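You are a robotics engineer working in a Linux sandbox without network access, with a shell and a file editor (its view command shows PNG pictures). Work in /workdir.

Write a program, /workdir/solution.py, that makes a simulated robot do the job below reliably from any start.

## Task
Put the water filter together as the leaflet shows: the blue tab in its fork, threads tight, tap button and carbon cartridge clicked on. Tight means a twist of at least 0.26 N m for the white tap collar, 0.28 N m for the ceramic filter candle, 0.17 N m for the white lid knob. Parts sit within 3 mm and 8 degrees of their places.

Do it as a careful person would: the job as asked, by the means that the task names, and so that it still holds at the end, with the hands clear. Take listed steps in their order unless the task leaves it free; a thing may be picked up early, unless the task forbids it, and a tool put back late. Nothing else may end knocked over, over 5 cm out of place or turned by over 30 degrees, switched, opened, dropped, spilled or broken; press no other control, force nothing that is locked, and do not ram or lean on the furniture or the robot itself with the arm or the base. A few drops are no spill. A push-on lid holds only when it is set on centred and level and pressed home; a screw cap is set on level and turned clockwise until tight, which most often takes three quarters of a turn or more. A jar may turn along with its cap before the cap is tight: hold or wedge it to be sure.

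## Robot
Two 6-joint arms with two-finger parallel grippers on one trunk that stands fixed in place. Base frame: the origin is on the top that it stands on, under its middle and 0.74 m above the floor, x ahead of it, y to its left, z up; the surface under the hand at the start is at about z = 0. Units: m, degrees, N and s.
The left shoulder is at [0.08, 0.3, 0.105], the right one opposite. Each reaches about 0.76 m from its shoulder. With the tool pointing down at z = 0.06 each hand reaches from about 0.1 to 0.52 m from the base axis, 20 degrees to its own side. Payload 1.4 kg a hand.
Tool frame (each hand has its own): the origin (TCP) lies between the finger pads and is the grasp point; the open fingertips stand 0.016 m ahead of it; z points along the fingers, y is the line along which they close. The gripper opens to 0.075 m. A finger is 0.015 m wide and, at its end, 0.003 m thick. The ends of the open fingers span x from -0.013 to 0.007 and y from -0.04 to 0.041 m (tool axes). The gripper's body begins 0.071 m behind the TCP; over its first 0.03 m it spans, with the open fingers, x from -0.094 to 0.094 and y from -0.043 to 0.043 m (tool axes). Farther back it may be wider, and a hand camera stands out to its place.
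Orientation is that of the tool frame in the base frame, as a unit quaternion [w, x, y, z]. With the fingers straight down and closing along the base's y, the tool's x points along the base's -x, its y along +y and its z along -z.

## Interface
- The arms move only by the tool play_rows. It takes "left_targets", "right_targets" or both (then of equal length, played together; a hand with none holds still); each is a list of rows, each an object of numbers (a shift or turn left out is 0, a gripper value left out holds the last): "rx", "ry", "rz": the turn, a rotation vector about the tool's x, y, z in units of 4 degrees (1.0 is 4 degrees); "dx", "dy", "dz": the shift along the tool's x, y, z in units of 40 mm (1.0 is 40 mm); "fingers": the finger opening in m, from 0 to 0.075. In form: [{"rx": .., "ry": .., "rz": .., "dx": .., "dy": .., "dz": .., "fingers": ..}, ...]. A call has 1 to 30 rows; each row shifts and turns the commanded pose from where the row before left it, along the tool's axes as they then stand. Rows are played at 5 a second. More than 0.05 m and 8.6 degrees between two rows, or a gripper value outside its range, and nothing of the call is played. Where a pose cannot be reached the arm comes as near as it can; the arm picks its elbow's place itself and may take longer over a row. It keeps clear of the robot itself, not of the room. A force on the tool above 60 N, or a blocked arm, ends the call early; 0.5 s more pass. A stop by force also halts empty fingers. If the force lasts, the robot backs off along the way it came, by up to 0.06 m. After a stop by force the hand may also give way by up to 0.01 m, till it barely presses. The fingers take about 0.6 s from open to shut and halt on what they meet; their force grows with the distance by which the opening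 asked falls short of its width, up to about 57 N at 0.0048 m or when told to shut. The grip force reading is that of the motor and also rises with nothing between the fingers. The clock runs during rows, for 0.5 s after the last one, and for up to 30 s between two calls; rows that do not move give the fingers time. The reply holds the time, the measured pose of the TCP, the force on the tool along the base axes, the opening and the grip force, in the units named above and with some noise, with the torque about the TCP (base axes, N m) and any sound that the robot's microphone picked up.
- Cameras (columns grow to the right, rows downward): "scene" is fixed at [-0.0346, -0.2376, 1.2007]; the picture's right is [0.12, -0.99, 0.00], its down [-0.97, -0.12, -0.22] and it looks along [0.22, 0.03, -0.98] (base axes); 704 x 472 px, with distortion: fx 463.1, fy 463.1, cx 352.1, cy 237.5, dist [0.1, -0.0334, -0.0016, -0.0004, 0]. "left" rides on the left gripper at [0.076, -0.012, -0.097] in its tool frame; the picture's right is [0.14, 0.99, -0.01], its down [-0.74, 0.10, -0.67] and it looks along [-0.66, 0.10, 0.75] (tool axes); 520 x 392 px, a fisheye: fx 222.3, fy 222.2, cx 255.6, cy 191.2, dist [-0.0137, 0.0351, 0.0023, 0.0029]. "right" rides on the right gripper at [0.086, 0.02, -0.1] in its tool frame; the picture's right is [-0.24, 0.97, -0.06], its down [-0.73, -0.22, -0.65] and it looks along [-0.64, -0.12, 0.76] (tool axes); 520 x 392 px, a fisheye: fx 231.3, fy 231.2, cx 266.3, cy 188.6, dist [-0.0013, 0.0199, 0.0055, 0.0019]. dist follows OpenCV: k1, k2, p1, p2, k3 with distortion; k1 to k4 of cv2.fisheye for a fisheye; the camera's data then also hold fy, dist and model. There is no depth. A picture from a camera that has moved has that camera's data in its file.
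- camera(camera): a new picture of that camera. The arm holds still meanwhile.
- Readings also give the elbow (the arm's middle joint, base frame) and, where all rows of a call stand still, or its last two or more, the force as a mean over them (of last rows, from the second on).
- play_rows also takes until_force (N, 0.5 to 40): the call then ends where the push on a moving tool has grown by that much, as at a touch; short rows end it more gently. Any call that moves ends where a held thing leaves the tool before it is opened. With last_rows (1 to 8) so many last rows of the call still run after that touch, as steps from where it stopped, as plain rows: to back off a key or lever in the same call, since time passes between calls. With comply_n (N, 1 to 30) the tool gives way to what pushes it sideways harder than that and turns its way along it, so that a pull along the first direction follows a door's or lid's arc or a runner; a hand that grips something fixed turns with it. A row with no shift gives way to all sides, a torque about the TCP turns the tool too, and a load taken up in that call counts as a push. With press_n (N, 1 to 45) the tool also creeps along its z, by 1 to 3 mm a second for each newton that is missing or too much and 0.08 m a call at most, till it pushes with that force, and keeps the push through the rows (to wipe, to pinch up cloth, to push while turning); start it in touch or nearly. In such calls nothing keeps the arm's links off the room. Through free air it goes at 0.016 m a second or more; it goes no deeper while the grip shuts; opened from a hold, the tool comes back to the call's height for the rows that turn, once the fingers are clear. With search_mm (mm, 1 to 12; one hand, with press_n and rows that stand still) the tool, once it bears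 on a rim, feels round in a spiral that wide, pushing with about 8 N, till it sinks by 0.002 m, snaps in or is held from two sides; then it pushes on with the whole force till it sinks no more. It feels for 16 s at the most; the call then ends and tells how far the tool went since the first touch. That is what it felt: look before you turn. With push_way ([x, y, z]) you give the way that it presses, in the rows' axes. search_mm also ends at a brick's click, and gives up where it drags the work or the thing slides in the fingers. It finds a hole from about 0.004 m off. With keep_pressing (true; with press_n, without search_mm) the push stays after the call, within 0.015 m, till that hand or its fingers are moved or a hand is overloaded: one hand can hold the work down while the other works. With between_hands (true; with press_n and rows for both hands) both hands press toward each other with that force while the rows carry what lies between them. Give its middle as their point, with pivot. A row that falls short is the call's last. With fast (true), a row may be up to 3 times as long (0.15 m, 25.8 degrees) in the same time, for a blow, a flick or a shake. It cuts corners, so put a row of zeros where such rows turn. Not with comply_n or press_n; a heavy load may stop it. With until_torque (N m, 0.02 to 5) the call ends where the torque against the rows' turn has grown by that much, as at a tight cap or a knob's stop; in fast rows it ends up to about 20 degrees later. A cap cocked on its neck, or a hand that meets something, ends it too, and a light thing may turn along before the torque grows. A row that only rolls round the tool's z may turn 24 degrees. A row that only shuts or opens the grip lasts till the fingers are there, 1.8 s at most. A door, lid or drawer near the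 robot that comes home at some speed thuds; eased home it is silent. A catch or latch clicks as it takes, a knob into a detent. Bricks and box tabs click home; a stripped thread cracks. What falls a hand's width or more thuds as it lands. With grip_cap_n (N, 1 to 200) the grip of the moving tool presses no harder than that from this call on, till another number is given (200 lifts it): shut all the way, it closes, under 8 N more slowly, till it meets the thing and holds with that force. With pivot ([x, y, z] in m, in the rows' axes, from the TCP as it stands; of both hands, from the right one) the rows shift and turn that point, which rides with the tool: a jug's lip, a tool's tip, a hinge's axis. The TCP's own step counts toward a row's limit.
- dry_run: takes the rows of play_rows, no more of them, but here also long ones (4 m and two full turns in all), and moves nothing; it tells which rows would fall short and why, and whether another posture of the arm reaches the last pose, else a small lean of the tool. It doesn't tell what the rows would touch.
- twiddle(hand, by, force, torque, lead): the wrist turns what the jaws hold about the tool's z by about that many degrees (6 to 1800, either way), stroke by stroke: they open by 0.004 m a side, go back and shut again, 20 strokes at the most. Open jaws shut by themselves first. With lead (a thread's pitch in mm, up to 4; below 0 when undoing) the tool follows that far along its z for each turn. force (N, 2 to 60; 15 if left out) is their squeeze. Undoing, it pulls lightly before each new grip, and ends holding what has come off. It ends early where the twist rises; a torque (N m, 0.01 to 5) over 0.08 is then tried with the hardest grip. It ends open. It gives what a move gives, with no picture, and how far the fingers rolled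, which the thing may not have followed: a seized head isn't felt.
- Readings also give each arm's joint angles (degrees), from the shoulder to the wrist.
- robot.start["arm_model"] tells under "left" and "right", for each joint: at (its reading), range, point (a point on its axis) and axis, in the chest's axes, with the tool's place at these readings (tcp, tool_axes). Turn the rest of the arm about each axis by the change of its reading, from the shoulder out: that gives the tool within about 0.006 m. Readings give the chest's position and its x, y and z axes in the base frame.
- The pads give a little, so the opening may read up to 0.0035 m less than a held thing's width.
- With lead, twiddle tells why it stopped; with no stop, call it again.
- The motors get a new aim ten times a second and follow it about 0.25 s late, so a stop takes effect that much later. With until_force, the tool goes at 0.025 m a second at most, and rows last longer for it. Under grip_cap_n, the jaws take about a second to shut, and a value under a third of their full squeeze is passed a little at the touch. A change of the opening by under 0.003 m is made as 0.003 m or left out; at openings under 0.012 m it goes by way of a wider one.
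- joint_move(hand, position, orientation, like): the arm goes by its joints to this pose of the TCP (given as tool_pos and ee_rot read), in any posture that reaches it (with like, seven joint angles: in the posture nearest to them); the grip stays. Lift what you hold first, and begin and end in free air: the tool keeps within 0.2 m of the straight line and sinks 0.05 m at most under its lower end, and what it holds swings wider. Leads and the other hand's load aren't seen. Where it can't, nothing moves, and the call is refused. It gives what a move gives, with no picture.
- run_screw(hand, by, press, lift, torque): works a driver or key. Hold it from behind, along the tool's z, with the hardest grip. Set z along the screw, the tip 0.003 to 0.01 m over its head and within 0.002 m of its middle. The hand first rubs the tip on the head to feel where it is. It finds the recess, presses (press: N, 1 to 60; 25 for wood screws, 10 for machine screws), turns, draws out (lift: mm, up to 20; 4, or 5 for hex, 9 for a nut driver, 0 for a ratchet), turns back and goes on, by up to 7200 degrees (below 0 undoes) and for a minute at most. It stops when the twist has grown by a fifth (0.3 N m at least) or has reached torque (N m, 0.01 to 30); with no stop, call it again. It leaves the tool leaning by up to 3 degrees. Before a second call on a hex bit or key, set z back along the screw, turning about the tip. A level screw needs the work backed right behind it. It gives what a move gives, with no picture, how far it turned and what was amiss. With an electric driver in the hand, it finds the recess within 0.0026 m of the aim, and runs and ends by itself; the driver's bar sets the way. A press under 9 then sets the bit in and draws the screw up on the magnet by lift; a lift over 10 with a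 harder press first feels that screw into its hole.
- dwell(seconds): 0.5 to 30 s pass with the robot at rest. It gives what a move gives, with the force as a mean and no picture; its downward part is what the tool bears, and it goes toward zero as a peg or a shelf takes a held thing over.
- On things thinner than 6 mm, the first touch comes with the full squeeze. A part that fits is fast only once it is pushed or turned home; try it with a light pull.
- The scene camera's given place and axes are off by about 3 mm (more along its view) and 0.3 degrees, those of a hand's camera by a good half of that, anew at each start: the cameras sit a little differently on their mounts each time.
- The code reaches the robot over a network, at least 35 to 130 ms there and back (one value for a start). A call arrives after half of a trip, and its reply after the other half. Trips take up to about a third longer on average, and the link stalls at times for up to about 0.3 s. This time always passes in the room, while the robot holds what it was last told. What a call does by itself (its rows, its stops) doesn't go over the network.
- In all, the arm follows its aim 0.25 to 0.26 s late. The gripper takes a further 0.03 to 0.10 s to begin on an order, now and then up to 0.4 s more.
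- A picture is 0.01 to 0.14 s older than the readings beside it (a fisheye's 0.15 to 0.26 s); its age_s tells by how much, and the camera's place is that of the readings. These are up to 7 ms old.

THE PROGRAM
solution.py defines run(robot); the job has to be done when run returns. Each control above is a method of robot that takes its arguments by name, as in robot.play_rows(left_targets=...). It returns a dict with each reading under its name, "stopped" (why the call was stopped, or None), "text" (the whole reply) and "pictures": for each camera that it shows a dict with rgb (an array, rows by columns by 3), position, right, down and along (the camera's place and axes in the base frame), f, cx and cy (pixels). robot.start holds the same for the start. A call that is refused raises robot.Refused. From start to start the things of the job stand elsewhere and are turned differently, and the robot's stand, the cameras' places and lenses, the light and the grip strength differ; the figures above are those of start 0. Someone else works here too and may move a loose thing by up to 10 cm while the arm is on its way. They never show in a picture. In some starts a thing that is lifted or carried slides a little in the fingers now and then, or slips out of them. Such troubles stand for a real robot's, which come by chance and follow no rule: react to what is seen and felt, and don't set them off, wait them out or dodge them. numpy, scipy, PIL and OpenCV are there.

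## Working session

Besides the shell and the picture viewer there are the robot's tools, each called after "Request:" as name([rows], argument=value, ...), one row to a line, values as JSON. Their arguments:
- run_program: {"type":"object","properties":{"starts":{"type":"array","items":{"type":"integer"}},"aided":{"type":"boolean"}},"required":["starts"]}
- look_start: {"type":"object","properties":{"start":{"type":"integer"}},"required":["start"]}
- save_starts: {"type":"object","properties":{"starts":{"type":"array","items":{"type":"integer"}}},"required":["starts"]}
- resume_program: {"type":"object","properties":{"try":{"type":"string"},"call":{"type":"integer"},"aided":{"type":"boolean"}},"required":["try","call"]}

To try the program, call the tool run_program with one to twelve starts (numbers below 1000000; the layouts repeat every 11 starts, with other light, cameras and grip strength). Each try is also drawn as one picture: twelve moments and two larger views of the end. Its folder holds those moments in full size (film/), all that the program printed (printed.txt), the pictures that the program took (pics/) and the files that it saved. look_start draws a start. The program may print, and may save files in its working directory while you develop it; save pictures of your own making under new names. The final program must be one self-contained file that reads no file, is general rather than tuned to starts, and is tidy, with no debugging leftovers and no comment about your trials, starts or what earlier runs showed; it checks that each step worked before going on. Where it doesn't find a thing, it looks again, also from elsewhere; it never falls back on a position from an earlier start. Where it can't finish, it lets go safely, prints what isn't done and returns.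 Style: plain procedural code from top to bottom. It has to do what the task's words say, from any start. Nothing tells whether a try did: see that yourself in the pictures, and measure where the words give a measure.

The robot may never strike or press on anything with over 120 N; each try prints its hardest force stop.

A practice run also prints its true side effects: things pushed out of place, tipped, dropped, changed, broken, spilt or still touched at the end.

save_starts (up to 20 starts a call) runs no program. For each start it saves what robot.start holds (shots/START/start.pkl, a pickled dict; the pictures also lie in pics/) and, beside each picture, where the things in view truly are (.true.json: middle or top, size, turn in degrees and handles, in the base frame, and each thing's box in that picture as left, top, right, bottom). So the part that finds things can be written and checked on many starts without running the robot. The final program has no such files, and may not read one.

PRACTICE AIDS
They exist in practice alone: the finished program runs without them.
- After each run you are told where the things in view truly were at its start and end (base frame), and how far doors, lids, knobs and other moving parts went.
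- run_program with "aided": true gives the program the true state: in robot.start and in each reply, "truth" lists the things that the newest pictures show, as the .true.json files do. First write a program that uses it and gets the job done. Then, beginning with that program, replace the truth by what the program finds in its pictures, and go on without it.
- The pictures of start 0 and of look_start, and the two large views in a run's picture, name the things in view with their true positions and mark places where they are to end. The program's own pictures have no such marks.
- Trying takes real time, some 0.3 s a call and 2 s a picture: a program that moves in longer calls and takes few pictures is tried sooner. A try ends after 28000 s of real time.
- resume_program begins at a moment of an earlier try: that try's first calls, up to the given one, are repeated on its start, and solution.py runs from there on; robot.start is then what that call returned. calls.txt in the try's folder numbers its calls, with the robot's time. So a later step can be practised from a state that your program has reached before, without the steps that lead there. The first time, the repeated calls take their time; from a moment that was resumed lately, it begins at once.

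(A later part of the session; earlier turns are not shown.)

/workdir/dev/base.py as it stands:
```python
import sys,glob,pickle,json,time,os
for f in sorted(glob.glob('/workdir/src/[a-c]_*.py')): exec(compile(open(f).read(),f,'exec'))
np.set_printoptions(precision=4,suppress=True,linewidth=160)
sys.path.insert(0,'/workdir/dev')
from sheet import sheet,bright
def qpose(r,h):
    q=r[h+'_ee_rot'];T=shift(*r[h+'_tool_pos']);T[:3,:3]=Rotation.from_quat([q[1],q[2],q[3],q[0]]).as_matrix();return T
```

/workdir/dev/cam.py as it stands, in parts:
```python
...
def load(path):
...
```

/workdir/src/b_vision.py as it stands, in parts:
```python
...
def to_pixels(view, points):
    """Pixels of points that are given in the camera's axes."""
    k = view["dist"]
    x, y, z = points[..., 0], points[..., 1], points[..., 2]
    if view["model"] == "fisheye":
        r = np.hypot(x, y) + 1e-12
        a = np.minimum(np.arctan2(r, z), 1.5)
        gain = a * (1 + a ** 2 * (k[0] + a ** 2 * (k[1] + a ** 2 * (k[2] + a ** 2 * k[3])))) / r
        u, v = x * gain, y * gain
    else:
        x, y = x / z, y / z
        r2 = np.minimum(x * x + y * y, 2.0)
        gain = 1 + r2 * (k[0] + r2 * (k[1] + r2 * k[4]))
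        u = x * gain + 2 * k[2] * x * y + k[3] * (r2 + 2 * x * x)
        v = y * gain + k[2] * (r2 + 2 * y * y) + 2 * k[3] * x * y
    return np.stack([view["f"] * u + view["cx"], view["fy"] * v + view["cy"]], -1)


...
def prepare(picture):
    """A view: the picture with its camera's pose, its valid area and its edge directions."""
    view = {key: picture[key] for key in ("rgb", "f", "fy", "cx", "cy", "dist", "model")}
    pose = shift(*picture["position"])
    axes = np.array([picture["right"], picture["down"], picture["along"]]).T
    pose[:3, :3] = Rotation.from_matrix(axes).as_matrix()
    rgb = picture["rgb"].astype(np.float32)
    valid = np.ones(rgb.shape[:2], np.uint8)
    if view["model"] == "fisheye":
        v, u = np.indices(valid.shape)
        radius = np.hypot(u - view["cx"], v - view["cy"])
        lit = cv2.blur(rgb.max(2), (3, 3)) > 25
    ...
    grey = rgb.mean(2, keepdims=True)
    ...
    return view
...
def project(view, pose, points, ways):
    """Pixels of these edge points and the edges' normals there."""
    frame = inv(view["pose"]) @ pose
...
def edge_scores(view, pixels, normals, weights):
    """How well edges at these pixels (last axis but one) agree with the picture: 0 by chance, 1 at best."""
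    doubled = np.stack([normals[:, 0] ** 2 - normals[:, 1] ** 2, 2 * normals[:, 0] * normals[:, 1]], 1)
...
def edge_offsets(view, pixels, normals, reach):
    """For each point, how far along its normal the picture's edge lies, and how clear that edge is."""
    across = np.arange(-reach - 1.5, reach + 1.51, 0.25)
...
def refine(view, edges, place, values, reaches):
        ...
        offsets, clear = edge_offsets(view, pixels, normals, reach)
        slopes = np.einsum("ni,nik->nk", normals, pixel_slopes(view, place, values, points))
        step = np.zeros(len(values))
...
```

View /tmp/m0.png

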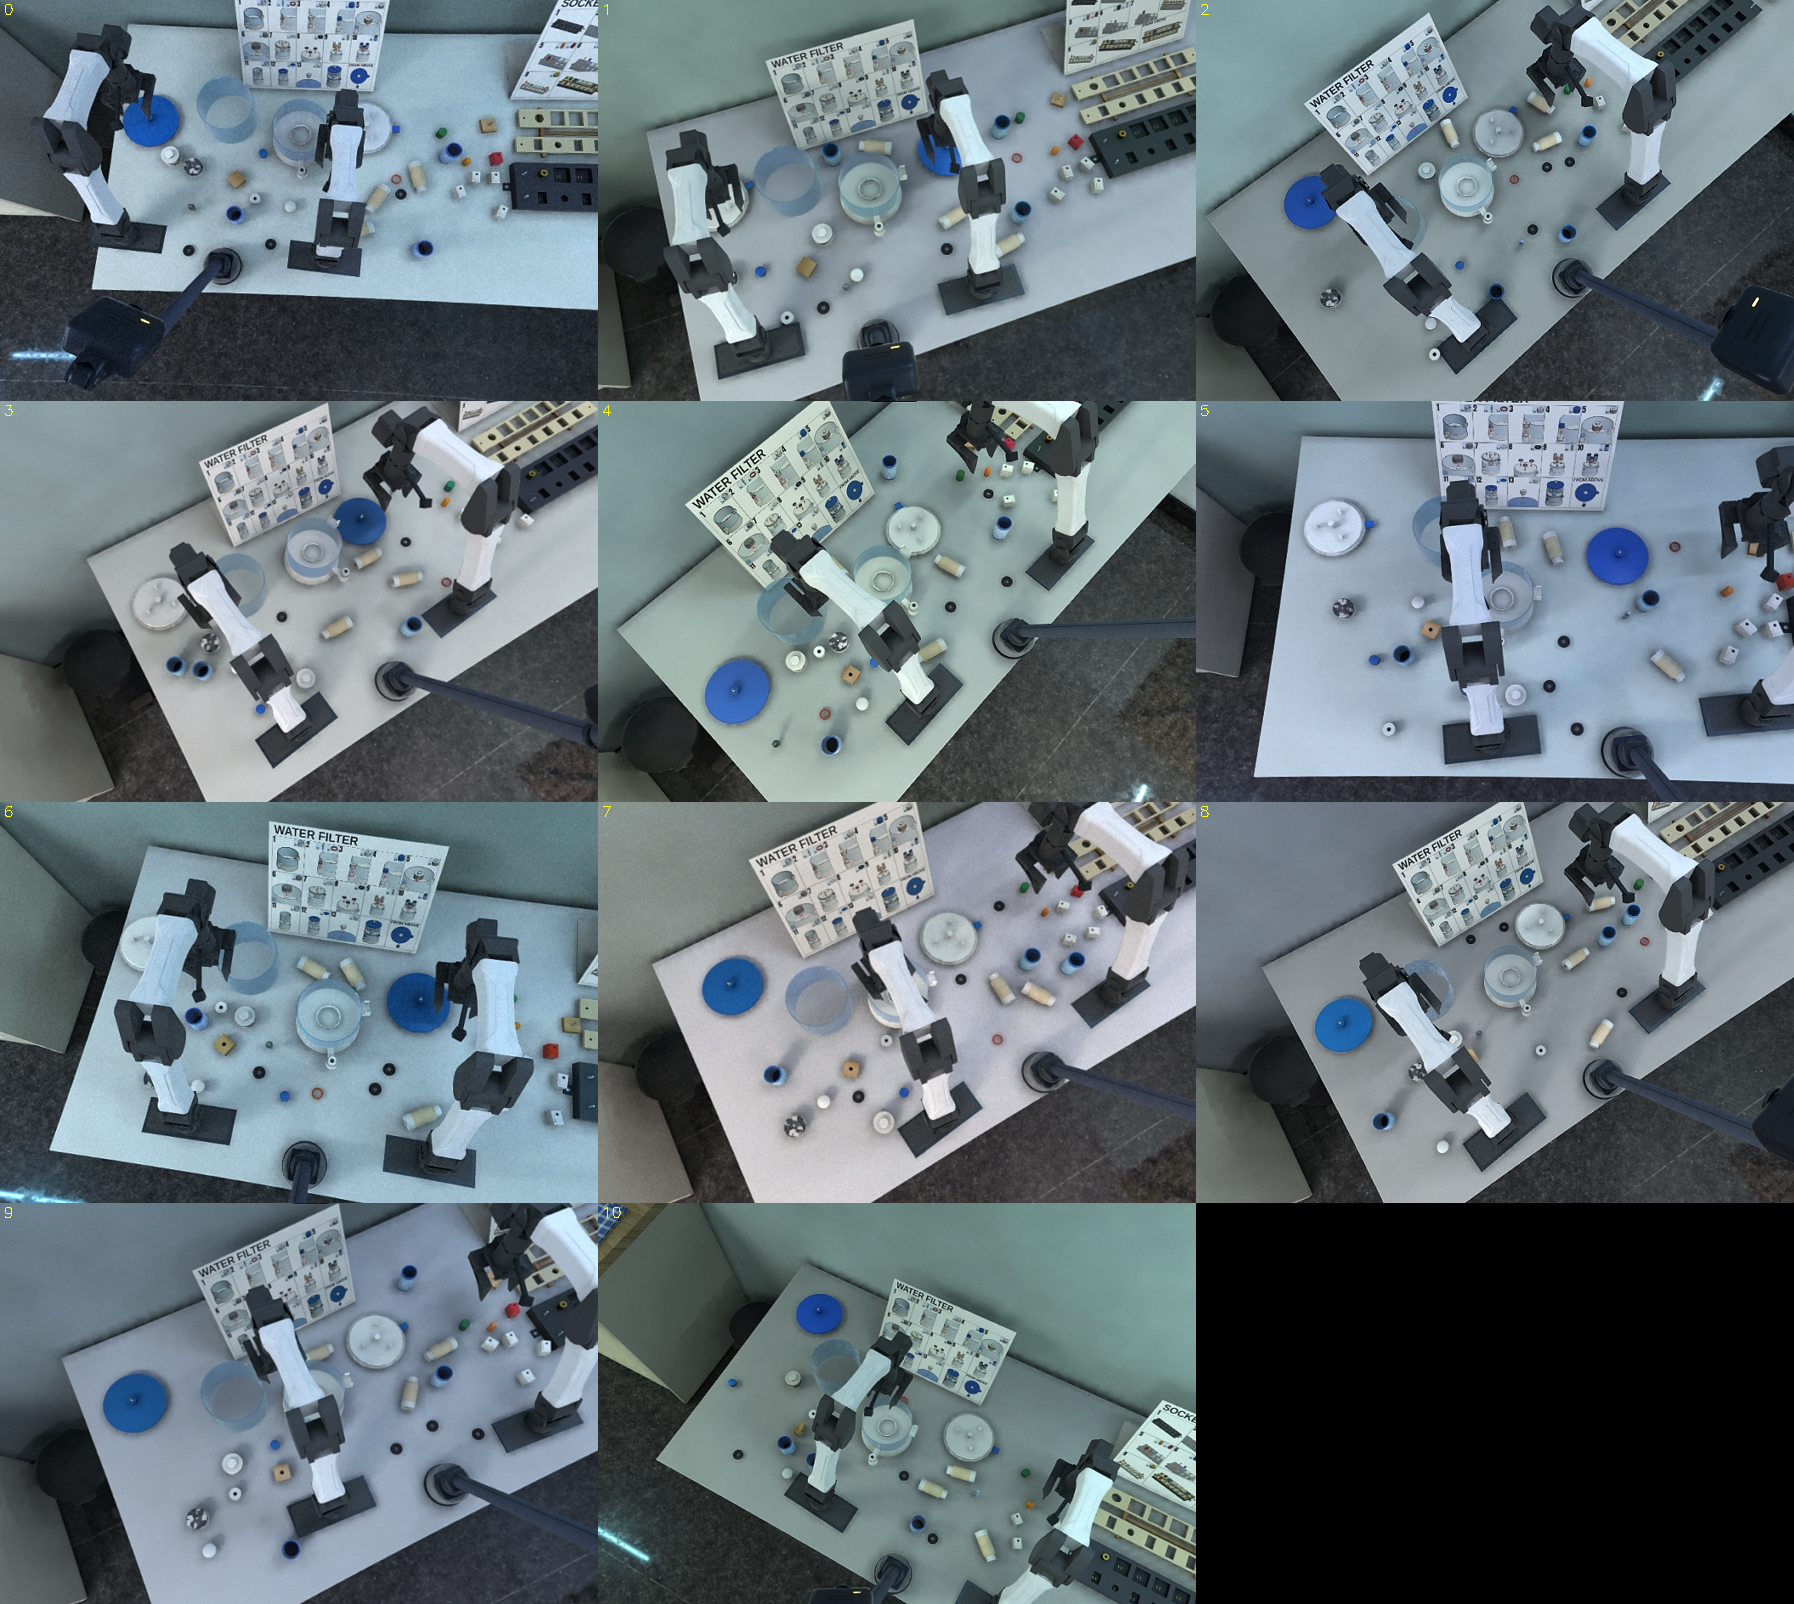

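```bash
cd /workdir && mkdir -p old && cp -r src old/src_m && sed -i 's#/workdir/src/#/workdir/old/src_m/#' dev/base.py && cat > src/a_geom.py <<'EOF'
"""Puts the water filter together in the leaflet's order. Lengths are in mm, angles in degrees."""
from types import SimpleNamespace

import cv2
import numpy as np
from numpy.linalg import inv
from scipy import ndimage
from scipy.spatial import ConvexHull
from scipy.spatial.transform import Rotation

UP = np.array([0.0, 0.0, 1.0])
cell = SimpleNamespace()  # the robot, its arms, the things on the table and what is known of them


class Trouble(Exception):
    """A step did not work out."""


# ---------------------------------------------------------------- poses
# A pose is a 4 x 4 matrix. A thing's pose also holds its size against the shapes given below.

def shift(x=0.0, y=0.0, z=0.0):
    pose = np.eye(4)
    pose[:3, 3] = x, y, z
    return pose


def spin(axis, degrees):
    """The turn about the axis "x", "y" or "z"; a stack of them for an array of angles."""
    i, j = {"x": (1, 2), "y": (2, 0), "z": (0, 1)}[axis]
    pose = np.tile(np.eye(4), np.shape(degrees) + (1, 1))
    pose[..., i, i] = pose[..., j, j] = np.cos(np.radians(degrees))
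    pose[..., j, i] = np.sin(np.radians(degrees))
    pose[..., i, j] = -pose[..., j, i]
    return pose


def nudge(offset):
    """The pose with this shift (first three values) and rotation vector (last three)."""
    pose = shift(*offset[:3])
    pose[:3, :3] = cv2.Rodrigues(np.radians(np.array(offset[3:6], float)))[0]
    return pose


def offset_of(pose):
    return np.r_[pose[:3, 3], Rotation.from_matrix(pose[:3, :3]).as_rotvec(degrees=True)]


def grow(factor):
    return np.diag([factor, factor, factor, 1.0])


def size_of(pose):
    return norm(pose[:3, 0])


def apply(pose, points):
    return np.asarray(points, float) @ np.swapaxes(pose[..., :3, :3], -1, -2) + (
        pose[:3, 3] if pose.ndim == 2 else pose[..., None, :3, 3])


def norm(vectors):
    return np.linalg.norm(vectors, axis=-1)


def wrap(degrees):
    return (degrees + 180.0) % 360.0 - 180.0


def bearing(vector):
    return np.degrees(np.arctan2(vector[..., 1], vector[..., 0]))


def lean(pose):
    return np.degrees(np.arccos(np.clip(pose[2, 2] / size_of(pose), -1, 1)))


def slopes_of(function, values):
    """The derivatives of the function by each of the values, along the last axis."""
    here = function(values)
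    return np.stack([function(values + 1e-3 * step) - here for step in np.eye(len(values))], -1) * 1e3
EOF
cat > src/b_bodies.py <<'EOF'


# ---------------------------------------------------------------- shapes: lists of bodies

def lathe(profile, x=0.0, y=0.0, clear=False):
    """A body of revolution. profile: corners (radius, height, weight of that edge), clockwise from the top."""
    corners = np.array(profile, float)
    grid = np.zeros((int(corners[:, 1].max() * 5) + 400, int(corners[:, 0].max() * 5) + 200), np.uint8)
    cv2.fillPoly(grid, [np.round((corners[:, :2] + (0, 40)) * 5).astype(np.int32)], 1)
    outside, within = (cv2.distanceTransform(mask, cv2.DIST_L2, 5) for mask in (1 - grid, grid))
    return {"corners": corners, "at": np.array([x, y, 0.0]), "clear": clear,
            "distances": (outside - np.maximum(within - 1, 0)) / 5}


def post(x, y, radius, top, bottom=0.0, weight=1.0):
    return lathe([(0, top, 0), (radius, top, weight), (radius, bottom, weight), (0, bottom, 0)], x, y)


def hull(corners, weight=1.0):
    """A convex body with these corners; its sharp edges count with this weight."""
    corners = np.array(corners, float)
    body = ConvexHull(corners)
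    lines = [corners[np.delete(face, k)] for i, face in enumerate(body.simplices)
             for k, j in enumerate(body.neighbors[i])
             if j > i and weight and body.equations[i, :3] @ body.equations[j, :3] < 0.9]
    return {"planes": np.unique(body.equations.round(5), axis=0), "lines": lines, "weight": weight,
            "low": corners.min(0), "high": corners.max(0), "at": np.zeros(3), "clear": False}


def box(xs, ys, zs, weight=1.0):
    return hull([(x, y, z) for x in xs for y in ys for z in zs], weight)


def distances(shape, points, most=35.0):
    """How far each point (in the shape's axes) lies outside the shape, up to most."""
    nearest = np.full(points.shape[:-1], most)
    for body in shape:
        local = points - body["at"]
        if "planes" in body:
            near = np.all((local > body["low"] - most) & (local < body["high"] + most), -1)
            found = (local[near] @ body["planes"][:, :3].T + body["planes"][:, 3]).max(1, initial=-1e3)
        else:
            rows, columns = body["distances"].shape
            row, column = local[..., 2] * 5 + 200.5, np.hypot(local[..., 0], local[..., 1]) * 5 + 0.5
            near = (row > 0) & (row < rows) & (column < columns)
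            found = body["distances"][row[near].astype(int), column[near].astype(int)]
        nearest[near] = np.minimum(nearest[near], found)
    return nearest


def outline(shape, eye, spacing):
    """Points on the shape's edges and flanks as seen from eye, with their directions and weights."""
    points, ways, weights = [], [], []

    def line(a, b, weight):
        count = int(norm(b - a) / spacing + 0.3)
        points.append(a + (np.arange(count)[:, None] + 0.5) / max(count, 1) * (b - a))
        ways.append(np.tile((b - a) / norm(b - a), (count, 1)))
        weights.append(np.full(count, weight))

    for body in shape:
        if "planes" in body:
            for a, b in body["lines"]:
                line(body["at"] + a, body["at"] + b, body["weight"])
            continue
        corners, local = body["corners"], eye - body["at"]
        facing = np.arctan2(local[1], local[0])
        for (r, z, weight), (r2, z2, _) in zip(corners, np.roll(corners, -1, 0)):
            if r > 0 and weight > 0:
                count = int(np.clip(2 * np.pi * r / spacing, 10, 120))
                a = facing + np.arange(count) * 2 * np.pi / count
                points.append(body["at"] + np.stack([r * np.cos(a), r * np.sin(a), z + 0 * a], 1))
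                ways.append(np.stack([-np.sin(a), np.cos(a), 0 * a], 1))
                weights.append(np.full(count, weight))
            if z - z2 > 0.5 and max(r, r2) > 0:
                cosine = (r + (r2 - r) * (local[2] - z) / (z2 - z)) / max(np.hypot(*local[:2]), 1e-6)
                for a in (facing + np.arccos(cosine) * side for side in (1, -1) if abs(cosine) < 1):
                    out = np.array([np.cos(a), np.sin(a), 0.0])
                    line(body["at"] + r * out + z * UP, body["at"] + r2 * out + z2 * UP, 1.0)
    return np.concatenate(points), np.concatenate(ways), np.concatenate(weights)


def hidden(screens, points, eye):
    """Which points the screens (pairs of shape and pose) hide from eye."""
    length = min(norm(points - eye).max(initial=0) - 25, 330)
    steps = np.r_[0.7, 1.3, np.arange(2.0, 30.0, 1.4), np.arange(30.0, length, 3.0)]
    rays = (eye - points) / norm(eye - points)[:, None]
    hit = np.zeros(len(points), bool)
    for shape, pose in screens:
        along = apply(inv(pose), points[~hit, None] + rays[~hit, None] * steps[:, None])
        hit[~hit] = (distances([body for body in shape if not body["clear"]], along, 0.0) < -0.15).any(1)
    return hit
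EOF
cat > src/c_vision.py <<'EOF'


# ---------------------------------------------------------------- pictures and edge fitting

def to_pixels(view, points):
    """Pixels of points that are given in the camera's axes."""
    k = view.dist
    x, y, z = points[..., 0], points[..., 1], points[..., 2]
    if view.model == "fisheye":
        r = np.hypot(x, y) + 1e-12
        a = np.minimum(np.arctan2(r, z), 1.5)
        gain = a * (1 + a ** 2 * (k[0] + a ** 2 * (k[1] + a ** 2 * (k[2] + a ** 2 * k[3])))) / r
        u, v = x * gain, y * gain
    else:
        x, y = x / z, y / z
        r2 = np.minimum(x * x + y * y, 2.0)
        gain = 1 + r2 * (k[0] + r2 * (k[1] + r2 * k[4]))
        u = x * gain + 2 * k[2] * x * y + k[3] * (r2 + 2 * x * x)
        v = y * gain + k[2] * (r2 + 2 * y * y) + 2 * k[3] * x * y
    return np.stack([view.f * u + view.cx, view.fy * v + view.cy], -1)


def sample(image, pixels):
    flat = pixels.reshape(-1, pixels.shape[-2], 2).astype(np.float32)
    return cv2.remap(image, flat, None, cv2.INTER_LINEAR).reshape(pixels.shape[:-1] + image.shape[2:])


def camera_pose(picture):
    pose = shift(*np.array(picture["position"]) * 1000)
    axes = np.array([picture["right"], picture["down"], picture["along"]]).T
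    pose[:3, :3] = Rotation.from_matrix(axes).as_matrix()
    return pose


def prepare(picture):
    """A view: the picture with its camera's pose, its valid area and its edge directions."""
    view = SimpleNamespace(**{key: picture[key] for key in ("f", "fy", "cx", "cy", "dist", "model")})
    view.pose = camera_pose(picture)
    rgb = picture["rgb"].astype(np.float32)
    view.valid = np.ones(rgb.shape[:2], np.uint8)
    if view.model == "fisheye":
        v, u = np.indices(view.valid.shape)
        radius = np.hypot(u - view.cx, v - view.cy)
        lit = cv2.blur(rgb.max(2), (3, 3)) > 25
        view.valid = (radius < np.percentile(radius[lit], 99.9) - 5).astype(np.uint8)
    view.valid[:3] = view.valid[-3:] = view.valid[:, :3] = view.valid[:, -3:] = 0
    view.rgb = rgb / np.percentile(rgb[view.valid > 0], 85, axis=0).astype(np.float32)
    grey = view.rgb.mean(2, keepdims=True)
    view.image = np.concatenate([grey, view.rgb - grey], 2)
    smooth = cv2.GaussianBlur(view.image, (0, 0), 1.0)
    gx, gy = (cv2.Sobel(smooth, -1, *order, scale=0.125) for order in ((1, 0), (0, 1)))
    power = (gx * gx + gy * gy).sum(2)
    view.noise = max(float(np.sqrt(np.percentile(power[view.valid > 0], 35))), 0.002)
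    field = np.stack([(gx * gx - gy * gy).sum(2), 2 * (gx * gy).sum(2)], -1)
    view.field = (field * (view.valid / (power + (3 * view.noise) ** 2))[..., None]).astype(np.float32)
    return view


def visible_edges(view, shape, pose, screens=(), pitch=3.5):
    """The shape's edges that are hidden neither by itself nor by the screens."""
    eye = apply(inv(pose), view.pose[:3, 3])
    nearest = min(norm(eye - body["at"] - body.get("corners", np.zeros((1, 2)))[0, 1] * UP) for body in shape)
    points, ways, weights = outline(shape, eye, pitch * nearest / view.f)
    seen = ~hidden([(shape, pose), *screens], apply(pose, points), view.pose[:3, 3])
    return points[seen], ways[seen], weights[seen]


def project(view, pose, points, ways):
    """Pixels of these edge points and the edges' normals there."""
    frame = inv(view.pose) @ pose
    pixels = to_pixels(view, apply(frame, points))
    along = to_pixels(view, apply(frame, points + ways * 0.1)) - pixels
    along /= norm(along)[:, None] + 1e-12
    return pixels, np.stack([-along[:, 1], along[:, 0]], 1)


def edge_scores(field, pixels, normals, weights):
    """How well edges at these pixels (last axis but one) agree with the picture: 0 by chance, 1 at best."""
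    doubled = np.stack([normals[:, 0] ** 2 - normals[:, 1] ** 2, 2 * normals[:, 0] * normals[:, 1]], 1)
    found = sample(field, pixels).reshape(pixels.shape[:-2] + (-1,))
    return found @ (doubled * weights[:, None]).ravel() / (weights.sum() + 1e-9)


def edge_offsets(view, pixels, normals, reach):
    """For each point, how far along its normal the picture's edge lies, and how clear that edge is."""
    across = np.arange(-reach - 1.5, reach + 1.51, 0.25)
    along = np.stack([normals[:, 1], -normals[:, 0]], 1)
    strip = sum(sample(view.image, (pixels + along * t)[:, None] + normals[:, None] * across[:, None])
                for t in (-1.5, -0.5, 0.5, 1.5)) / 4
    slope = norm(ndimage.gaussian_filter1d(strip, 2.4, axis=1, order=1, mode="nearest")) * 4
    clear = slope ** 2 / (slope ** 2 + (4 * view.noise) ** 2)
    peak = (slope >= np.roll(slope, 1, 1)) & (slope > np.roll(slope, -1, 1)) & (np.abs(across) <= reach)
    merit = peak * np.sqrt(slope) * clear * np.exp(-0.5 * (across / (0.6 * reach)) ** 2)
    rows, best = np.arange(len(pixels)), np.clip(merit.argmax(1), 1, len(across) - 2)
    low, mid, high = slope[rows, best - 1], slope[rows, best], slope[rows, best + 1]
    offsets = across[best] + 0.125 * np.clip((high - low) / (2 * mid - low - high + 1e-12), -1, 1)
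    return offsets, clear[rows, best] * peak[rows, best] * (sample(view.valid, pixels[None])[0] > 0)


def pixel_slopes(view, pose, spread, values, points):
    frame = inv(view.pose) @ pose
    return slopes_of(lambda v: to_pixels(view, apply(frame @ nudge(spread @ v), points)), values)


def refine(view, edges, pose, spread, values, reaches):
    """Draws the edges onto the picture's edges, starting from these values."""
    points, ways, weights = edges
    for reach in reaches:
        pixels, normals = project(view, pose @ nudge(spread @ values), points, ways)
        offsets, clear = edge_offsets(view, pixels, normals, reach)
        slopes = np.einsum("ni,nik->nk", normals, pixel_slopes(view, pose, spread, values, points))
        step = np.zeros(len(values))
        for width in (1.0, 0.5, 0.3, 0.3):
            trust = clear * weights / (1 + ((offsets - slopes @ step) / (width * reach)) ** 2) ** 2
            trust *= 3 / (1 + trust.sum() / 60)
            information = slopes.T @ (slopes * trust[:, None]) + np.eye(len(values))
            step = np.linalg.solve(information, slopes.T @ (trust * offsets) - values)
        values = values + step
    found = pose @ nudge(spread @ values)
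    pixels, normals = project(view, found, points, ways)
    weights = weights * (sample(view.valid, pixels[None])[0] > 0)
    score = float(edge_scores(view.field, pixels[None], normals, weights)[0])
    return SimpleNamespace(pose=found, values=values, doubt=inv(information), score=score)


def match(view, edges, pose, spread):
    """The best fit of the edges near pose. spread turns values of 0 +- 1 into offsets in the pose's axes."""
    points, ways, weights = edges
    count = spread.shape[1]
    pixels, normals = project(view, pose, points, ways)
    some = np.flatnonzero(sample(view.valid, pixels[None])[0] > 0) if len(points) else []
    if len(some) < 12:
        return SimpleNamespace(pose=pose, values=np.zeros(count), doubt=np.eye(count), score=0.0)
    some = some[::len(some) // 200 + 1]
    rng = np.random.default_rng(0)
    slopes = pixel_slopes(view, pose, spread, np.zeros(count), points[some]).reshape(-1, count)
    metric = np.linalg.cholesky(slopes.T @ slopes / len(some) + 1e-6 * np.eye(count))
    guesses = rng.normal(size=(int(np.clip(25 * (metric ** 2).sum(), 300, 8000)), count)) * 1.3
    for blur, keep in ((2.5, 60), (2.0, 40), (1.2, 25), (0.5, 5)):
        moved = pixels[some] + (guesses @ slopes.T).reshape(len(guesses), -1, 2)
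        field = cv2.GaussianBlur(view.field, (0, 0), blur)
        merit = edge_scores(field, moved, normals[some], weights[some]) - 0.003 * (guesses ** 2).sum(1)
        guesses, best = guesses[np.argsort(-merit)], []
        while len(guesses) and len(best) < keep:
            best.append(guesses[0])
            guesses = guesses[norm((guesses - guesses[0]) @ metric) > max(blur, 1.5)]
        scatter = np.linalg.cholesky(inv(2 * np.eye(count) + metric @ metric.T * (1.2 / blur) ** 2))
        guesses = np.concatenate([best, np.repeat(best, 40, 0) + rng.normal(size=(len(best) * 40, count)) @ scatter.T])
    fits = [refine(view, edges, pose, spread, values, (4, 3, 2.5, 2, 1.5)) for values in best]
    return max(fits, key=lambda found: found.score - 0.004 * found.values @ found.values)


def fit(view, shape, pose, spread, screens=()):
    """Fits the shape to the view; once more with fresh edges if it lay far from pose."""
    spread = np.diag(spread) if np.ndim(spread) == 1 else spread
    found = match(view, visible_edges(view, shape, pose, screens), pose, spread)
    edges = visible_edges(view, shape, found.pose, screens)
    if found.score > 0.1 and len(edges[0]) > 12:
        found = refine(view, edges, pose, spread, found.values, (3, 2, 1.5, 1.5))
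    return found
EOF
rm src/b_vision.py src/c_shapes.py
cat > src/d_shapes.py <<'EOF'


# ---------------------------------------------------------------- the parts and the gripper

TAP_Y = -124.4
STUDS = [(45.2 * np.cos(a), 45.2 * np.sin(a)) for a in np.radians([60, 180, 300])]
TAP = [lathe([(5.3, 88.7, 1), (10.4, 88.7, 1), (10.4, 71.5, 0.5), (14.7, 71.5, 1), (14.7, 38, 1), (4.5, 38, 0),
              (4.5, 22, 0.5), (0, 22, 0), (0, 50, 0), (5.3, 50, 0)], 0, TAP_Y)]
SHAPES = {
    "base": [lathe([(0, 44.9, 0), (28.2, 44.9, 0.5), (28.2, 51.3, 1), (32, 51.3, 0.5), (32, 44.9, 1), (84.1, 44.9, 1),
                    (88.2, 0, 1), (0, 0, 0)]),
             lathe([(81.5, 120.3, 0), (83.8, 120.3, 1), (83.8, 44.9, 0), (81.5, 44.9, 0)], clear=True),
             box((-9, 9), (-111, -83), (44, 62), 0), box((83.4, 103.2), (-16.5, 16.5), (102.5, 116.9)),
             box((89.6, 103.2), (12, 16.5), (116.9, 127.5)), box((89.6, 103.2), (-16.5, -12), (116.9, 127.5))] + TAP,
    "spindle": [lathe([(0, 60.2, 0), (3.6, 60.2, 1), (4.8, 58.6, 0.5), (4.8, 38, 0.5), (9.3, 38, 1), (9.3, 35.5, 0.5),
                       (4.8, 35.5, 0), (4.8, 1, 1), (0, 0, 0)])],
    "seal": [lathe([(10.8, 4.6, 1), (14.9, 4.6, 1), (14.9, 0, 1), (10.8, 0, 1)])],
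    "collar": [lathe([(5.2, 20.3, 1), (15.8, 20.3, 1), (15.8, 0, 1), (10.8, 0, 0), (10.8, 16, 0), (5.2, 16, 0)])],
    "button": [lathe([(0, 18, 0), (7, 17, 0), (13.4, 14.6, 1), (13.4, 0, 1), (0, 0, 0)])],
    "mineral": [lathe([(0, 39.3, 0), (11, 39.3, 0), (12.4, 38, 1), (12.4, 30.6, 0.5), (27.3, 30.6, 1), (27.3, 26.2, 1),
                       (27.3, 4.9, 1), (27.3, 0, 1), (0, 0, 0)])],
    "carbon": [lathe([(0, 29.6, 0), (24.5, 29.6, 0), (26.8, 28.4, 1), (26.8, 4.9, 1), (27.2, 0, 1), (0, 0, 0)])],
    "deck": [lathe([(0, 44.1, 0), (8.4, 44.1, 1), (8.4, 18.4, 1), (79.9, 18.4, 1), (79.9, 12.3, 0.5), (87, 12.3, 1),
                    (87, 7.4, 1), (80, 7.4, 0), (80, 0, 0), (0, 0, 0)]),
             box((86, 111.2), (-10.8, 10.8), (9.5, 12))] + [post(x, y, 5, 37.7, 18.4) for x, y in STUDS],
    "washer": [lathe([(5.9, 4.5, 1), (16.8, 4.5, 1), (16.8, 0, 1), (5.9, 0, 1)])],
    "candle": [lathe([(0, 92.8, 0), (11.8, 92.8, 1), (11.8, 78.3, 1), (14, 78.3, 0), (18.7, 72.5, 0), (18.7, 15.7, 1),
                      (18.7, 0, 1), (5.3, 0, 1), (5.3, 14, 0), (0, 14, 0)])],
    "sleeve": [lathe([(20.2, 69, 1), (22.9, 69, 1), (22.9, 62.3, 1), (22.9, 6, 1), (22.9, 0, 1), (20.2, 0, 0)])],
    "tank": [lathe([(81.3, 116.4, 0), (83.4, 116.4, 1), (83.4, 0, 1), (81.3, 0, 0)], clear=True)],
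    "lid": [lathe([(0, 46.5, 0), (2, 46.5, 1), (3, 45.5, 0), (3, 35.1, 1), (11.5, 35.1, 1), (11.5, 20.4, 1),
                   (86.8, 11.9, 1), (86.8, 6.9, 1), (80, 6.9, 0), (80, 0, 0), (0, 0, 0)])],
    "knob": [lathe([(0, 28.5, 0), (10, 27.3, 0), (17.3, 24.8, 1), (17.3, 17.6, 0.5), (11.7, 17.6, 0), (11.7, 0, 1),
                    (0, 0, 0)])],
}
FINGER_RIDGE = np.array([(-45.5, 1.7, -31.2), (-4.9, -0.5, 13.2), (6.5, 0.0, 15.4), (7.0, 2.2, 14.8),
                         (7.0, 7.15, -12.4), (7.0, 21.2, -46.0)])


def gripper_shape(opening):
    tip = [(-7, 0.3, 16.5), (8, 0.3, 16.5), (-7, 3, 16.5), (8, 3, 16.5),
           (-31, 0.3, -12), (8, 0.3, -12), (-31, 8.5, -12), (8, 8.5, -12)]
    root = tip[4:] + [(-58, 0.5, -38), (-95, 1, -50), (-95, 25, -50), (8, 25, -50),
                      (-95, 1, -72), (8, 1, -72), (-95, 25, -72), (8, 25, -72)]
    fingers = [hull([(x, side * (y + opening / 2), z) for x, y, z in corners], 0)
               for side in (1, -1) for corners in (tip, root)]
    return fingers + [box((-96, 13), (-52, 52), (-97, -62), 0), box((-76, -12), (-33, 33), (-200, -97), 0)]


def finger_edges(opening):
    points, ways = [], []
    for side in (1, -1):
        ridge = (FINGER_RIDGE + (0, opening / 2, 0)) * (1, side, 1)
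        for a, b in zip(ridge, ridge[1:]):
            count = int(norm(b - a) / 3 + 0.6)
            points += [a + (b - a) * (k + 0.5) / count for k in range(count)]
            ways += [(b - a) / norm(b - a)] * count
    return np.array(points), np.array(ways), np.ones(len(points))
EOF
cat > src/e_arm.py <<'EOF'


# ---------------------------------------------------------------- the arms and their errors
# The readings come from the motors, so the hands truly stand off them. A Kalman filter learns that
# from every fit of a thing. Its state, cell.errors, holds a block for each arm and one for the thing in view.

DOWN = np.diag([-1.0, 1.0, -1.0, 1.0])
WRIST = shift(-44, 0, -166.3)
LOW = np.array([-148.0, -88, 2, -88, 2, -118])
HIGH = np.array([173.0, 118, 175, 88, 178, 118])
PLAY_DOUBT = [0.6, 0.6, 0.6, 0.2, 0.2, 0.2]
ARM_DOUBT = ([1, 1.5, 1.5, 2.5, 2, 2]  # joint zeros
             + [0.5, 0.5, 0.7]  # sag of the three pitch joints
             + [12, 12, 8, 0.7, 1.5, 0.3]  # the arm's foot
             + [1.5, 1.5, 1.5, 0.4, 0.4, 0.4]  # the tool on the wrist
             + PLAY_DOUBT)  # play, anew in each picture
THING = slice(2 * len(ARM_DOUBT), 2 * len(ARM_DOUBT) + 3)  # x, y and turn of the thing in view
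TABLE, SIZE = THING.stop, THING.stop + 1


def links(arm, joints):
    """The poses of the forearm, the wrist and the tool."""
    q = np.moveaxis(joints, -1, 0)
    upper = arm.foot @ spin("z", -arm.side * q[0]) @ shift(20, 0, 105) @ spin("y", q[1])
    fore = upper @ shift(z=264) @ spin("y", q[2] - 90)
    wrist = fore @ shift(245, 0, 60) @ spin("y", q[3] - 90)
    hand = wrist @ shift(z=-74) @ spin("x", arm.side * (q[4] - 90)) @ spin("z", arm.side * q[5])
    return fore, wrist, hand @ DOWN @ inv(WRIST)


def joints_of(arm, tool):
    """The joint angles that give this tool pose, or each of a stack; nan where it is too far."""
    wrist = inv(arm.foot) @ tool @ WRIST @ DOWN
    heading = bearing(wrist[..., :3, 3])
    wrist = spin("z", -heading) @ wrist
    swing = np.degrees(np.arcsin(np.clip(-wrist[..., 1, 2], -1, 1)))
    pitch = np.arctan2(wrist[..., 0, 2], wrist[..., 2, 2])
    roll = bearing((spin("x", -swing) @ spin("y", -np.degrees(pitch)) @ wrist)[..., :3, 0])
    out, up = wrist[..., 0, 3] - 20 + 74 * np.sin(pitch), wrist[..., 2, 3] - 105 + 74 * np.cos(pitch)
    fore = np.hypot(245, 60)
    cosine = (out ** 2 + up ** 2 - 264 ** 2 - fore ** 2) / (2 * 264 * fore)
    bend = np.arccos(np.where(np.abs(cosine) < 1, cosine, np.nan))
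    shoulder = np.degrees(np.arctan2(out, up) - np.arctan2(fore * np.sin(bend), 264 + fore * np.cos(bend)))
    elbow = np.degrees(bend + np.arctan2(60, 245))
    return np.stack([-arm.side * heading, shoulder, elbow, np.degrees(pitch) + 180 - shoulder - elbow,
                     90 + arm.side * swing, arm.side * roll], -1)


def joint_margin(joints):
    return np.nan_to_num(np.minimum(joints - LOW, HIGH - joints).min(-1), nan=-99.0)


def joint_errors(errors, joints):
    sag = np.zeros(joints.shape)
    sag[..., 1:4] = errors[6:9] * np.sin(np.radians(np.cumsum(joints[..., 1:4], -1)))
    return errors[:6] + sag


def true_tool(arm, joints=None, errors=None):
    """Where the tool truly is at these joint readings (the present ones if none are given)."""
    joints = arm.joints if joints is None else joints
    errors = (cell.errors if errors is None else errors)[arm.block]
    tool = links(arm, joints + joint_errors(errors, joints))[2]
    return arm.foot @ nudge(errors[9:15]) @ inv(arm.foot) @ tool @ nudge(errors[15:21] + errors[21:27])


def joints_for(arm, tool):
    """The joint readings at which the tool truly has this pose."""
    errors = cell.errors[arm.block]
    joints = joints_of(arm, arm.foot @ inv(arm.foot @ nudge(errors[9:15])) @ tool
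                       @ inv(nudge(errors[15:21] + errors[21:27])))
    return joints - joint_errors(errors, joints - joint_errors(errors, joints))


def forget(part, doubts):
    """Starts this part of the filter's state anew, at zero."""
    cell.errors[part] = cell.doubt[part, :] = cell.doubt[:, part] = 0
    cell.doubt[part, part] = np.diag(np.square(doubts))


def note(reply):
    """Takes over the readings of a reply."""
    cell.reply = reply
    for arm in cell.arms:
        arm.read = shift(*np.array(reply[arm.name + "_tool_pos"]) * 1000)
        arm.read[:3, :3] = Rotation.from_quat(np.roll(reply[arm.name + "_ee_rot"], -1)).as_matrix()
        arm.joints = joints_of(arm, arm.read)
        arm.opening = reply[arm.name + "_opening"] * 1000
        arm.force = np.array(reply.get(arm.name + "_mean force", reply[arm.name + "_contact_force"]))
        arm.torque = np.array(reply[arm.name + "_wrist_torque"])


def set_up(robot):
    """The arms, their cameras' true places on the hands, and the filter."""
    count = len(ARM_DOUBT)
    cell.robot, cell.things, cell.watched = robot, [], None
    cell.arms = [SimpleNamespace(name=name, side=side, foot=shift(60, 300 * side), load=None,
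                                 block=slice(i * count, (i + 1) * count))
                 for i, (name, side) in enumerate((("left", 1), ("right", -1)))]
    cell.errors = np.zeros(SIZE + 1)
    cell.doubt = np.diag(np.square(ARM_DOUBT * 2 + [0, 0, 0, 5, 2.0]))
    note(robot.start)
    for arm in cell.arms:
        view = prepare(robot.start["pictures"][arm.name])
        fingers = match(view, finger_edges(arm.opening), arm.read, np.eye(6, 3) * 1.5)
        arm.bracket = inv(arm.read) @ view.pose
        arm.mount = inv(fingers.pose) @ view.pose if fingers.score > 0.5 else arm.bracket
        slopes = slopes_of(lambda errors: true_tool(arm, errors=errors)[:3, 3], cell.errors)
        gain = cell.doubt @ slopes.T @ inv(slopes @ cell.doubt @ slopes.T + 4.0 ** 2 * np.eye(3))
        cell.doubt -= gain @ slopes @ cell.doubt


def locate(arm, view, shape, pose, screens, least=0.3):
    """Fits a thing that stands at about pose and lets the filter learn from it. Gives the fit, or None."""
    before = cell.errors.copy()

    def standing(errors):
        change = errors - before
        x, y, turn = change[THING]
        return (shift(*(pose[:3, 3] + (x, y, change[TABLE]))) @ spin("z", turn) @ shift(*-pose[:3, 3]) @ pose
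                @ grow(1 + change[SIZE] / 100))

    def seen(camera, thing):
        return grow(1 / size_of(thing)) @ inv(camera) @ thing

    def expected(errors):
        return seen(true_tool(arm, view.joints, errors) @ arm.mount, standing(errors))

    back = inv(expected(before))
    slopes = slopes_of(lambda errors: offset_of(back @ expected(errors)), before)
    spread = np.linalg.cholesky(slopes @ cell.doubt @ slopes.T)
    found = fit(view, shape, pose, spread, screens)
    if found.score < least or norm(found.values) > 5.5:
        return None
    gain = cell.doubt @ slopes.T @ inv(spread.T)
    measured = offset_of(back @ seen(view.pose, found.pose))
    for _ in range(3):
        cell.errors = cell.errors + gain @ np.linalg.solve(spread, measured - offset_of(back @ expected(cell.errors)))
    cell.doubt = cell.doubt - gain @ (np.eye(6) - found.doubt) @ gain.T
    view.pose = true_tool(arm, view.joints) @ arm.mount
    found.pose = standing(cell.errors)
    return found
EOF
cat > dev/lib.py <<'EOF'
import sys,glob,pickle,json,time,os
for f in sorted(glob.glob('/workdir/src/[a-y]_*.py')): exec(compile(open(f).read(),f,'exec'))
np.set_printoptions(precision=2,suppress=True,linewidth=170)
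sys.path.insert(0,'/workdir/dev')
from sheet import sheet,bright
def crop(v,items,size=380,margin=10,whole=False):
    px=[project(v,P,e[0],e[1])[0] for P,e in items];al=np.concatenate(px);al=al[sample(v.valid,al[None])[0]>0] if len(al) else al
    if len(al)<3 or whole: al=np.array([[0,0],v.valid.shape[::-1]])
    c=(al.max(0)+al.min(0))/2;r=(al.max(0)-al.min(0)).max()/2+margin;z=size/2/r
    M=np.array([[-z,0,z*c[0]+size/2],[0,-z,z*c[1]+size/2]]) if v.model=='fisheye' else np.array([[z,0,-z*c[0]+size/2],[0,z,-z*c[1]+size/2]])
    im=cv2.warpAffine(np.clip(v.rgb*190,0,255).astype(np.uint8),M,(size,size),flags=cv2.INTER_CUBIC)
    for p,col in zip(px,[(255,0,0),(0,255,0),(255,255,0),(0,255,255)]*9):
        for u in p@M[:,:2].T+M[:,2]: cv2.circle(im,tuple(np.round(u*8).astype(int).tolist()),8,col,-1,cv2.LINE_AA,3)
    return im
EOF
cat > /tmp/t6.py <<'EOF'
exec(open('/workdir/dev/lib.py').read())
views,objs,PAR=pickle.load(open('/tmp/sv4.pkl','rb'))
def mm(T): T=T.copy();T[:3,3]*=1000;return T
for run,path in ((12,'008_start12'),(23,'008_start23')):
    start,log=pickle.load(open(f'runs/{path}/log.pkl','rb'))
    set_up(SimpleNamespace(start=start))
    V=[w for w in views if w['run']==run and w['tag']=='orbit']
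    true=mm([o for o in objs if o[0]=='base' and o[5]==V[0]['base']][0][1])
    pose=shift(2,-3,4)@true@spin('z',2)@grow(1.015);forget(THING,[4,4,3])
    L=[w for w in V if w['h']=='left'];R=[w for w in V if w['h']=='right']
    for w in [x for p in zip(L,R) for x in p][:26]:
        arm=cell.arms[w['h']=='right'];t=time.time()
        view=prepare(w['pic']);view.joints=joints_of(arm,view.pose@inv(arm.bracket))
        forget(slice(arm.block.stop-6,arm.block.stop),PLAY_DOUBT)
        T=true_tool(arm,view.joints);view.pose=T@arm.mount
        e0=offset_of(inv(inv(true)@mm(w['T']))@inv(pose@grow(1/size_of(pose)))@T)
        f=locate(arm,view,SHAPES['base'],pose,[(gripper_shape(75),T)])
        if f: pose=f.pose
        e1=offset_of(inv(inv(true)@mm(w['T']))@inv(pose@grow(1/size_of(pose)))@true_tool(arm,view.joints))
        print(w['h'][0],e0.round(1),e1.round(1),f and (round(f.score,2),round(float(norm(f.values)),1)),round(size_of(pose),4),(pose[:3,3]-true[:3,3]).round(1),round(time.time()-t,2))
EOF
python3 /tmp/t6.py
```

```text
l [-2.9  8.9  3.4  1.5  1.9  1. ] [-2.4  0.3 -0.6  0.4  0.6  0.4] (0.7, 1.4) 1.0072 [ 2.8 -0.9  1.6] 0.35
r [-10.7   4.4  -6.4   1.7  -2.9   1.5] [-0.1 -4.5  1.8  0.4  0.1  1.8] (0.68, 1.7) 1.0057 [1.2 0.5 2.1] 0.35
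l [-3.4 -0.4 -1.1  0.4  0.4 -0.2] [-0.1  0.2  1.5  0.3  0.3  0.1] (0.63, 1.4) 0.9955 [ 0.6 -0.1  2.8] 0.33
r [ 0.6 -3.   2.1  0.  -0.5  1.3] [ 0.6 -0.2  0.9 -0.  -0.2  0.1] (0.71, 1.5) 0.9956 [-0.  -0.6  2.5] 0.27
l [-0.8  0.7  2.3  0.6  0.2  0.2] [-0.3  0.8  2.1  0.4 -0.   0.1] (0.71, 0.6) 0.9945 [ 0.  -0.7  2.7] 0.27
r [-0.7 -0.6  3.   0.1 -0.1  0.9] [-0.1 -0.7  2.1  0.1  0.5  0.4] (0.62, 2.0) 0.9945 [ 0.6 -0.8  2.6] 0.29
l [-0.6  0.1  2.1  0.4 -0.2  0.3] [-0.4  0.2  2.   0.3  0.   0.2] (0.7, 0.8) 0.9944 [ 0.6 -0.7  2.6] 0.25
r [ 0.5 -2.4  1.7  0.   0.3 -0. ] [-0.2 -0.8  1.3 -0.2  0.   0.2] (0.71, 2.2) 0.995 [ 0.7 -0.9  2.1] 0.24
l [-0.4 -0.2  1.6  0.4 -0.1  0.3] [ 0.3  0.5  2.1  0.3 -0.1  0.1] (0.6, 1.2) 0.9934 [ 0.7 -1.1  2.5] 0.24
r [-0.5  0.4  2.6 -0.1  0.5  0.3] [-0.4 -0.3  2.1  0.1  0.4  0.2] (0.6, 1.0) 0.9942 [ 0.9 -1.1  2.4] 0.27
l [-0.6 -1.2  2.3  0.4 -0.1  0.4] [-0.4 -0.   2.7  0.2 -0.2  0.2] (0.63, 2.0) 0.9922 [ 0.4 -1.1  2.7] 0.25
r [-3.  -1.2  3.4  0.2  1.   0.5] [-2.2 -0.4  3.3  0.2  0.9  0.5] (0.67, 1.2) 0.991 [ 0.6 -1.   2.9] 0.26
l [ 0.9 -0.6  2.4  0.4  0.   0.1] [ 0.4 -0.2  2.8  0.3  0.1  0.1] (0.74, 1.0) 0.9905 [ 0.6 -1.1  3. ] 0.26
r [ 1.2 -1.6  2.  -0.  -0.3  0.5] [ 0.9 -1.4  1.5 -0.  -0.2  0.5] (0.64, 0.9) 0.991 [ 0.4 -1.   2.7] 0.27
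l [-0.1  1.1  2.5  0.2 -0.1  0.1] [-0.3  0.7  3.   0.3 -0.2  0.1] (0.66, 0.9) 0.9908 [ 0.5 -1.   2.9] 0.23
r [ 0.4 -0.8  2.7  0.2  0.2  0.5] [-0.1 -0.2  2.3  0.3  0.2  0.4] (0.68, 0.9) 0.9917 [ 0.5 -1.1  2.6] 0.27
l [-1.7 -0.9  2.5  0.4  0.5  0.2] [-2.  -0.   2.5  0.2  0.5  0.2] (0.65, 1.6) 0.9928 [ 0.4 -1.3  2.4] 0.24
r [ 0.9  0.8  0.8 -0.  -0.4  0.3] [ 1.  -0.   0.6  0.1 -0.2  0.1] (0.71, 1.9) 0.9927 [ 0.4 -1.1  2.3] 0.28
l [-0.4 -0.5  2.9  0.3  0.1  0.2] [-0.6 -0.6  2.4  0.2  0.2  0.2] (0.64, 0.7) 0.9933 [ 0.5 -1.2  2.1] 0.27
r [-0.5 -0.2  1.6  0.2  0.5  0.2] [-0.9  0.5  1.3  0.2  0.4  0.1] (0.59, 1.2) 0.9946 [ 0.5 -1.3  1.9] 0.25
l [-1.  -1.5  1.9  0.1  0.7  0.5] [-1.8 -0.6  1.9  0.1  0.6  0.4] (0.72, 1.6) 0.9953 [ 0.2 -1.4  1.8] 0.28
r [-0.3 -0.1  1.4  0.   0.1  0.3] [ 0.  -0.5  1.2  0.   0.1  0.3] (0.63, 0.8) 0.9954 [ 0.2 -1.4  1.7] 0.29
l [ 0.5  0.6  0.6  0.  -0.1  0. ] [ 0.6  0.2  0.9  0.1 -0.1  0. ] (0.62, 0.6) 0.9953 [ 0.2 -1.4  1.7] 0.27
r [ 0.1 -1.2  2.1 -0.2 -0.   0.4] [ 0.1 -1.1  2.  -0.1  0.1  0.4] (0.71, 1.0) 0.995 [ 0.1 -1.4  1.8] 0.25
l [ 0.1 -0.6  1.7  0.3  0.2  0.1] [-0.1 -0.3  1.9  0.2  0.3  0.2] (0.61, 0.7) 0.9946 [ 0.1 -1.5  1.8] 0.3
r [-0.3 -0.7  1.5  0.1  0.4  0.4] [-0.3 -1.   1.5  0.1  0.4  0.3] (0.57, 0.8) 0.9949 [ 0.1 -1.5  1.7] 0.32
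l [-2.9 11.2  3.2  1.3  2.4  1. ] [-0.4  1.6 -2.2  0.6  0.1  0.2] (0.73, 1.3) 1.0074 [ 3.1 -2.1  2.9] 0.32
r [-10.8   6.5  -5.3   1.1  -2.6   1.5] [ 0.1 -0.6 -0.6 -0.4 -0.2 -0.3] (0.67, 1.7) 1.005 [ 2.1 -0.3  3.4] 0.34
l [-2.5  0.9 -2.5  0.3 -0.3 -0.5] [ 0.4  1.1  2.5  0.1 -0.1 -0.1] (0.6, 1.7) 0.9914 [ 0.8 -0.9  4.7] 0.35
r [-0.9  0.8  4.5 -0.1 -0.4 -1.3] [-0.1 -0.5  3.4  0.1  0.1 -0.1] (0.66, 2.6) 0.9875 [-0.1 -1.4  3.3] 0.27
l [-0.   0.   4.4 -0.1 -0.1  0.7] [-0.   0.3  3.8 -0.   0.   0.1] (0.71, 1.5) 0.9867 [-0.  -1.   2.9] 0.27
r [-0.2  1.6  4.  -0.3 -0.1  0.2] [ 0.3  0.4  3.  -0.  -0.   0. ] (0.64, 1.4) 0.9878 [ 0.3 -0.9  2.6] 0.33
l [-0.5  1.3  3.2  0.4  0.1  0.4] [-0.6  1.7  3.4  0.6  0.4  0.2] (0.7, 1.1) 0.9879 [ 0.4 -0.8  2.4] 0.25
r [-1.7 -1.4  3.  -0.   0.2 -0.1] [-1.8 -0.9  3.  -0.2  0.2 -0.1] (0.67, 0.8) 0.9884 [ 0.6 -0.9  2.3] 0.26
l [ 0.6  0.7  2.5 -0.  -0.   0.2] [ 0.8  0.6  2.5  0.1 -0.2  0. ] (0.63, 0.8) 0.9883 [ 0.6 -0.8  2.4] 0.25
r [ 2.8  1.   1.8 -0.8 -0.4 -0.1] [ 1.8 -0.7  1.3 -0.5 -0.4 -0.2] (0.64, 1.8) 0.991 [ 0.8 -1.1  2. ] 0.3
l [-0.7 -0.4  2.2  0.2  0.2  0.2] [-0.4  0.4  2.6  0.   0.   0. ] (0.68, 1.4) 0.9896 [ 0.5 -1.2  2.3] 0.25
r [-0.6 -0.7  3.3 -0.2 -0.   0.1] [ 0.  -0.4  3.4 -0.3 -0.   0.1] (0.65, 0.9) 0.9888 [ 0.6 -1.1  2.4] 0.3
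l [0.4 0.2 3.1 0.2 0.2 0.1] [0.3 0.4 3.2 0.2 0.1 0.1] (0.69, 0.4) 0.9886 [ 0.5 -1.1  2.5] 0.27
r [ 0.5 -1.3  3.  -0.3  0.1 -0.1] [ 0.1 -1.6  2.3 -0.2  0.2  0. ] (0.7, 1.0) 0.9891 [ 0.4 -1.1  2.3] 0.3
l [ 0.1  1.7  2.3  0.2  0.  -0.1] [-0.2  1.4  2.4  0.3 -0.1 -0. ] (0.66, 0.8) 0.9891 [ 0.5 -1.1  2.4] 0.25
r [-0.1 -1.4  2.1 -0.1  0.1  0.1] [-0.1 -1.   2.3 -0.1  0.   0.1] (0.67, 0.7) 0.9895 [ 0.6 -1.1  2.4] 0.26
l [ 0.  -0.3  2.3  0.3 -0.   0.2] [-0.1  0.4  2.4  0.1  0.   0.1] (0.63, 1.7) 0.9906 [ 0.6 -1.1  2.2] 0.27
r [ 0.4  0.6  2.5 -0.3 -0.  -0.2] [ 0.5 -0.4  2.1 -0.2 -0.1 -0.2] (0.74, 1.6) 0.9907 [ 0.7 -0.9  2.1] 0.29
l [ 0.6 -0.7  2.8  0.1 -0.1  0.3] [ 0.5 -0.5  2.3  0.  -0.2  0.1] (0.65, 1.1) 0.9911 [ 0.8 -1.   2.1] 0.25
r [-0.2 -0.8  1.5  0.   0.3 -0. ] [-0.7 -0.   1.7  0.   0.2  0. ] (0.63, 1.5) 0.9925 [ 0.9 -1.2  1.9] 0.25
l [ 1.  -0.3  1.3  0.1 -0.   0.1] [ 0.1 -0.1  1.7  0.1 -0.1  0. ] (0.66, 1.5) 0.9932 [ 0.6 -1.1  1.9] 0.27
r [ 0.   0.1  2.3 -0.2  0.  -0.2] [ 0.1 -0.5  2.1 -0.2 -0.  -0.2] (0.65, 1.1) 0.9936 [ 0.7 -1.1  1.7] 0.29
l [ 0.7  0.8  1.6 -0.3 -0.1  0. ] [ 0.7  0.2  1.2 -0.2 -0.1 -0. ] (0.64, 1.1) 0.9936 [ 0.5 -1.1  1.7] 0.26
r [-0.   0.   1.5  0.  -0.  -0. ] [ 0.2 -0.1  1.4 -0.  -0.   0. ] (0.77, 0.6) 0.9938 [ 0.5 -1.2  1.7] 0.24
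l [ 0.4 -0.   1.1  0.3 -0.   0.1] [0.4 0.6 1.1 0.2 0.  0.1] (0.7, 0.8) 0.9936 [ 0.5 -1.3  1.7] 0.28
r [ 1.  -0.   0.9 -0.3 -0.2  0. ] [ 0.7 -0.2  0.9 -0.2 -0.1 -0.1] (0.65, 0.9) 0.9938 [ 0.6 -1.3  1.7] 0.32
```

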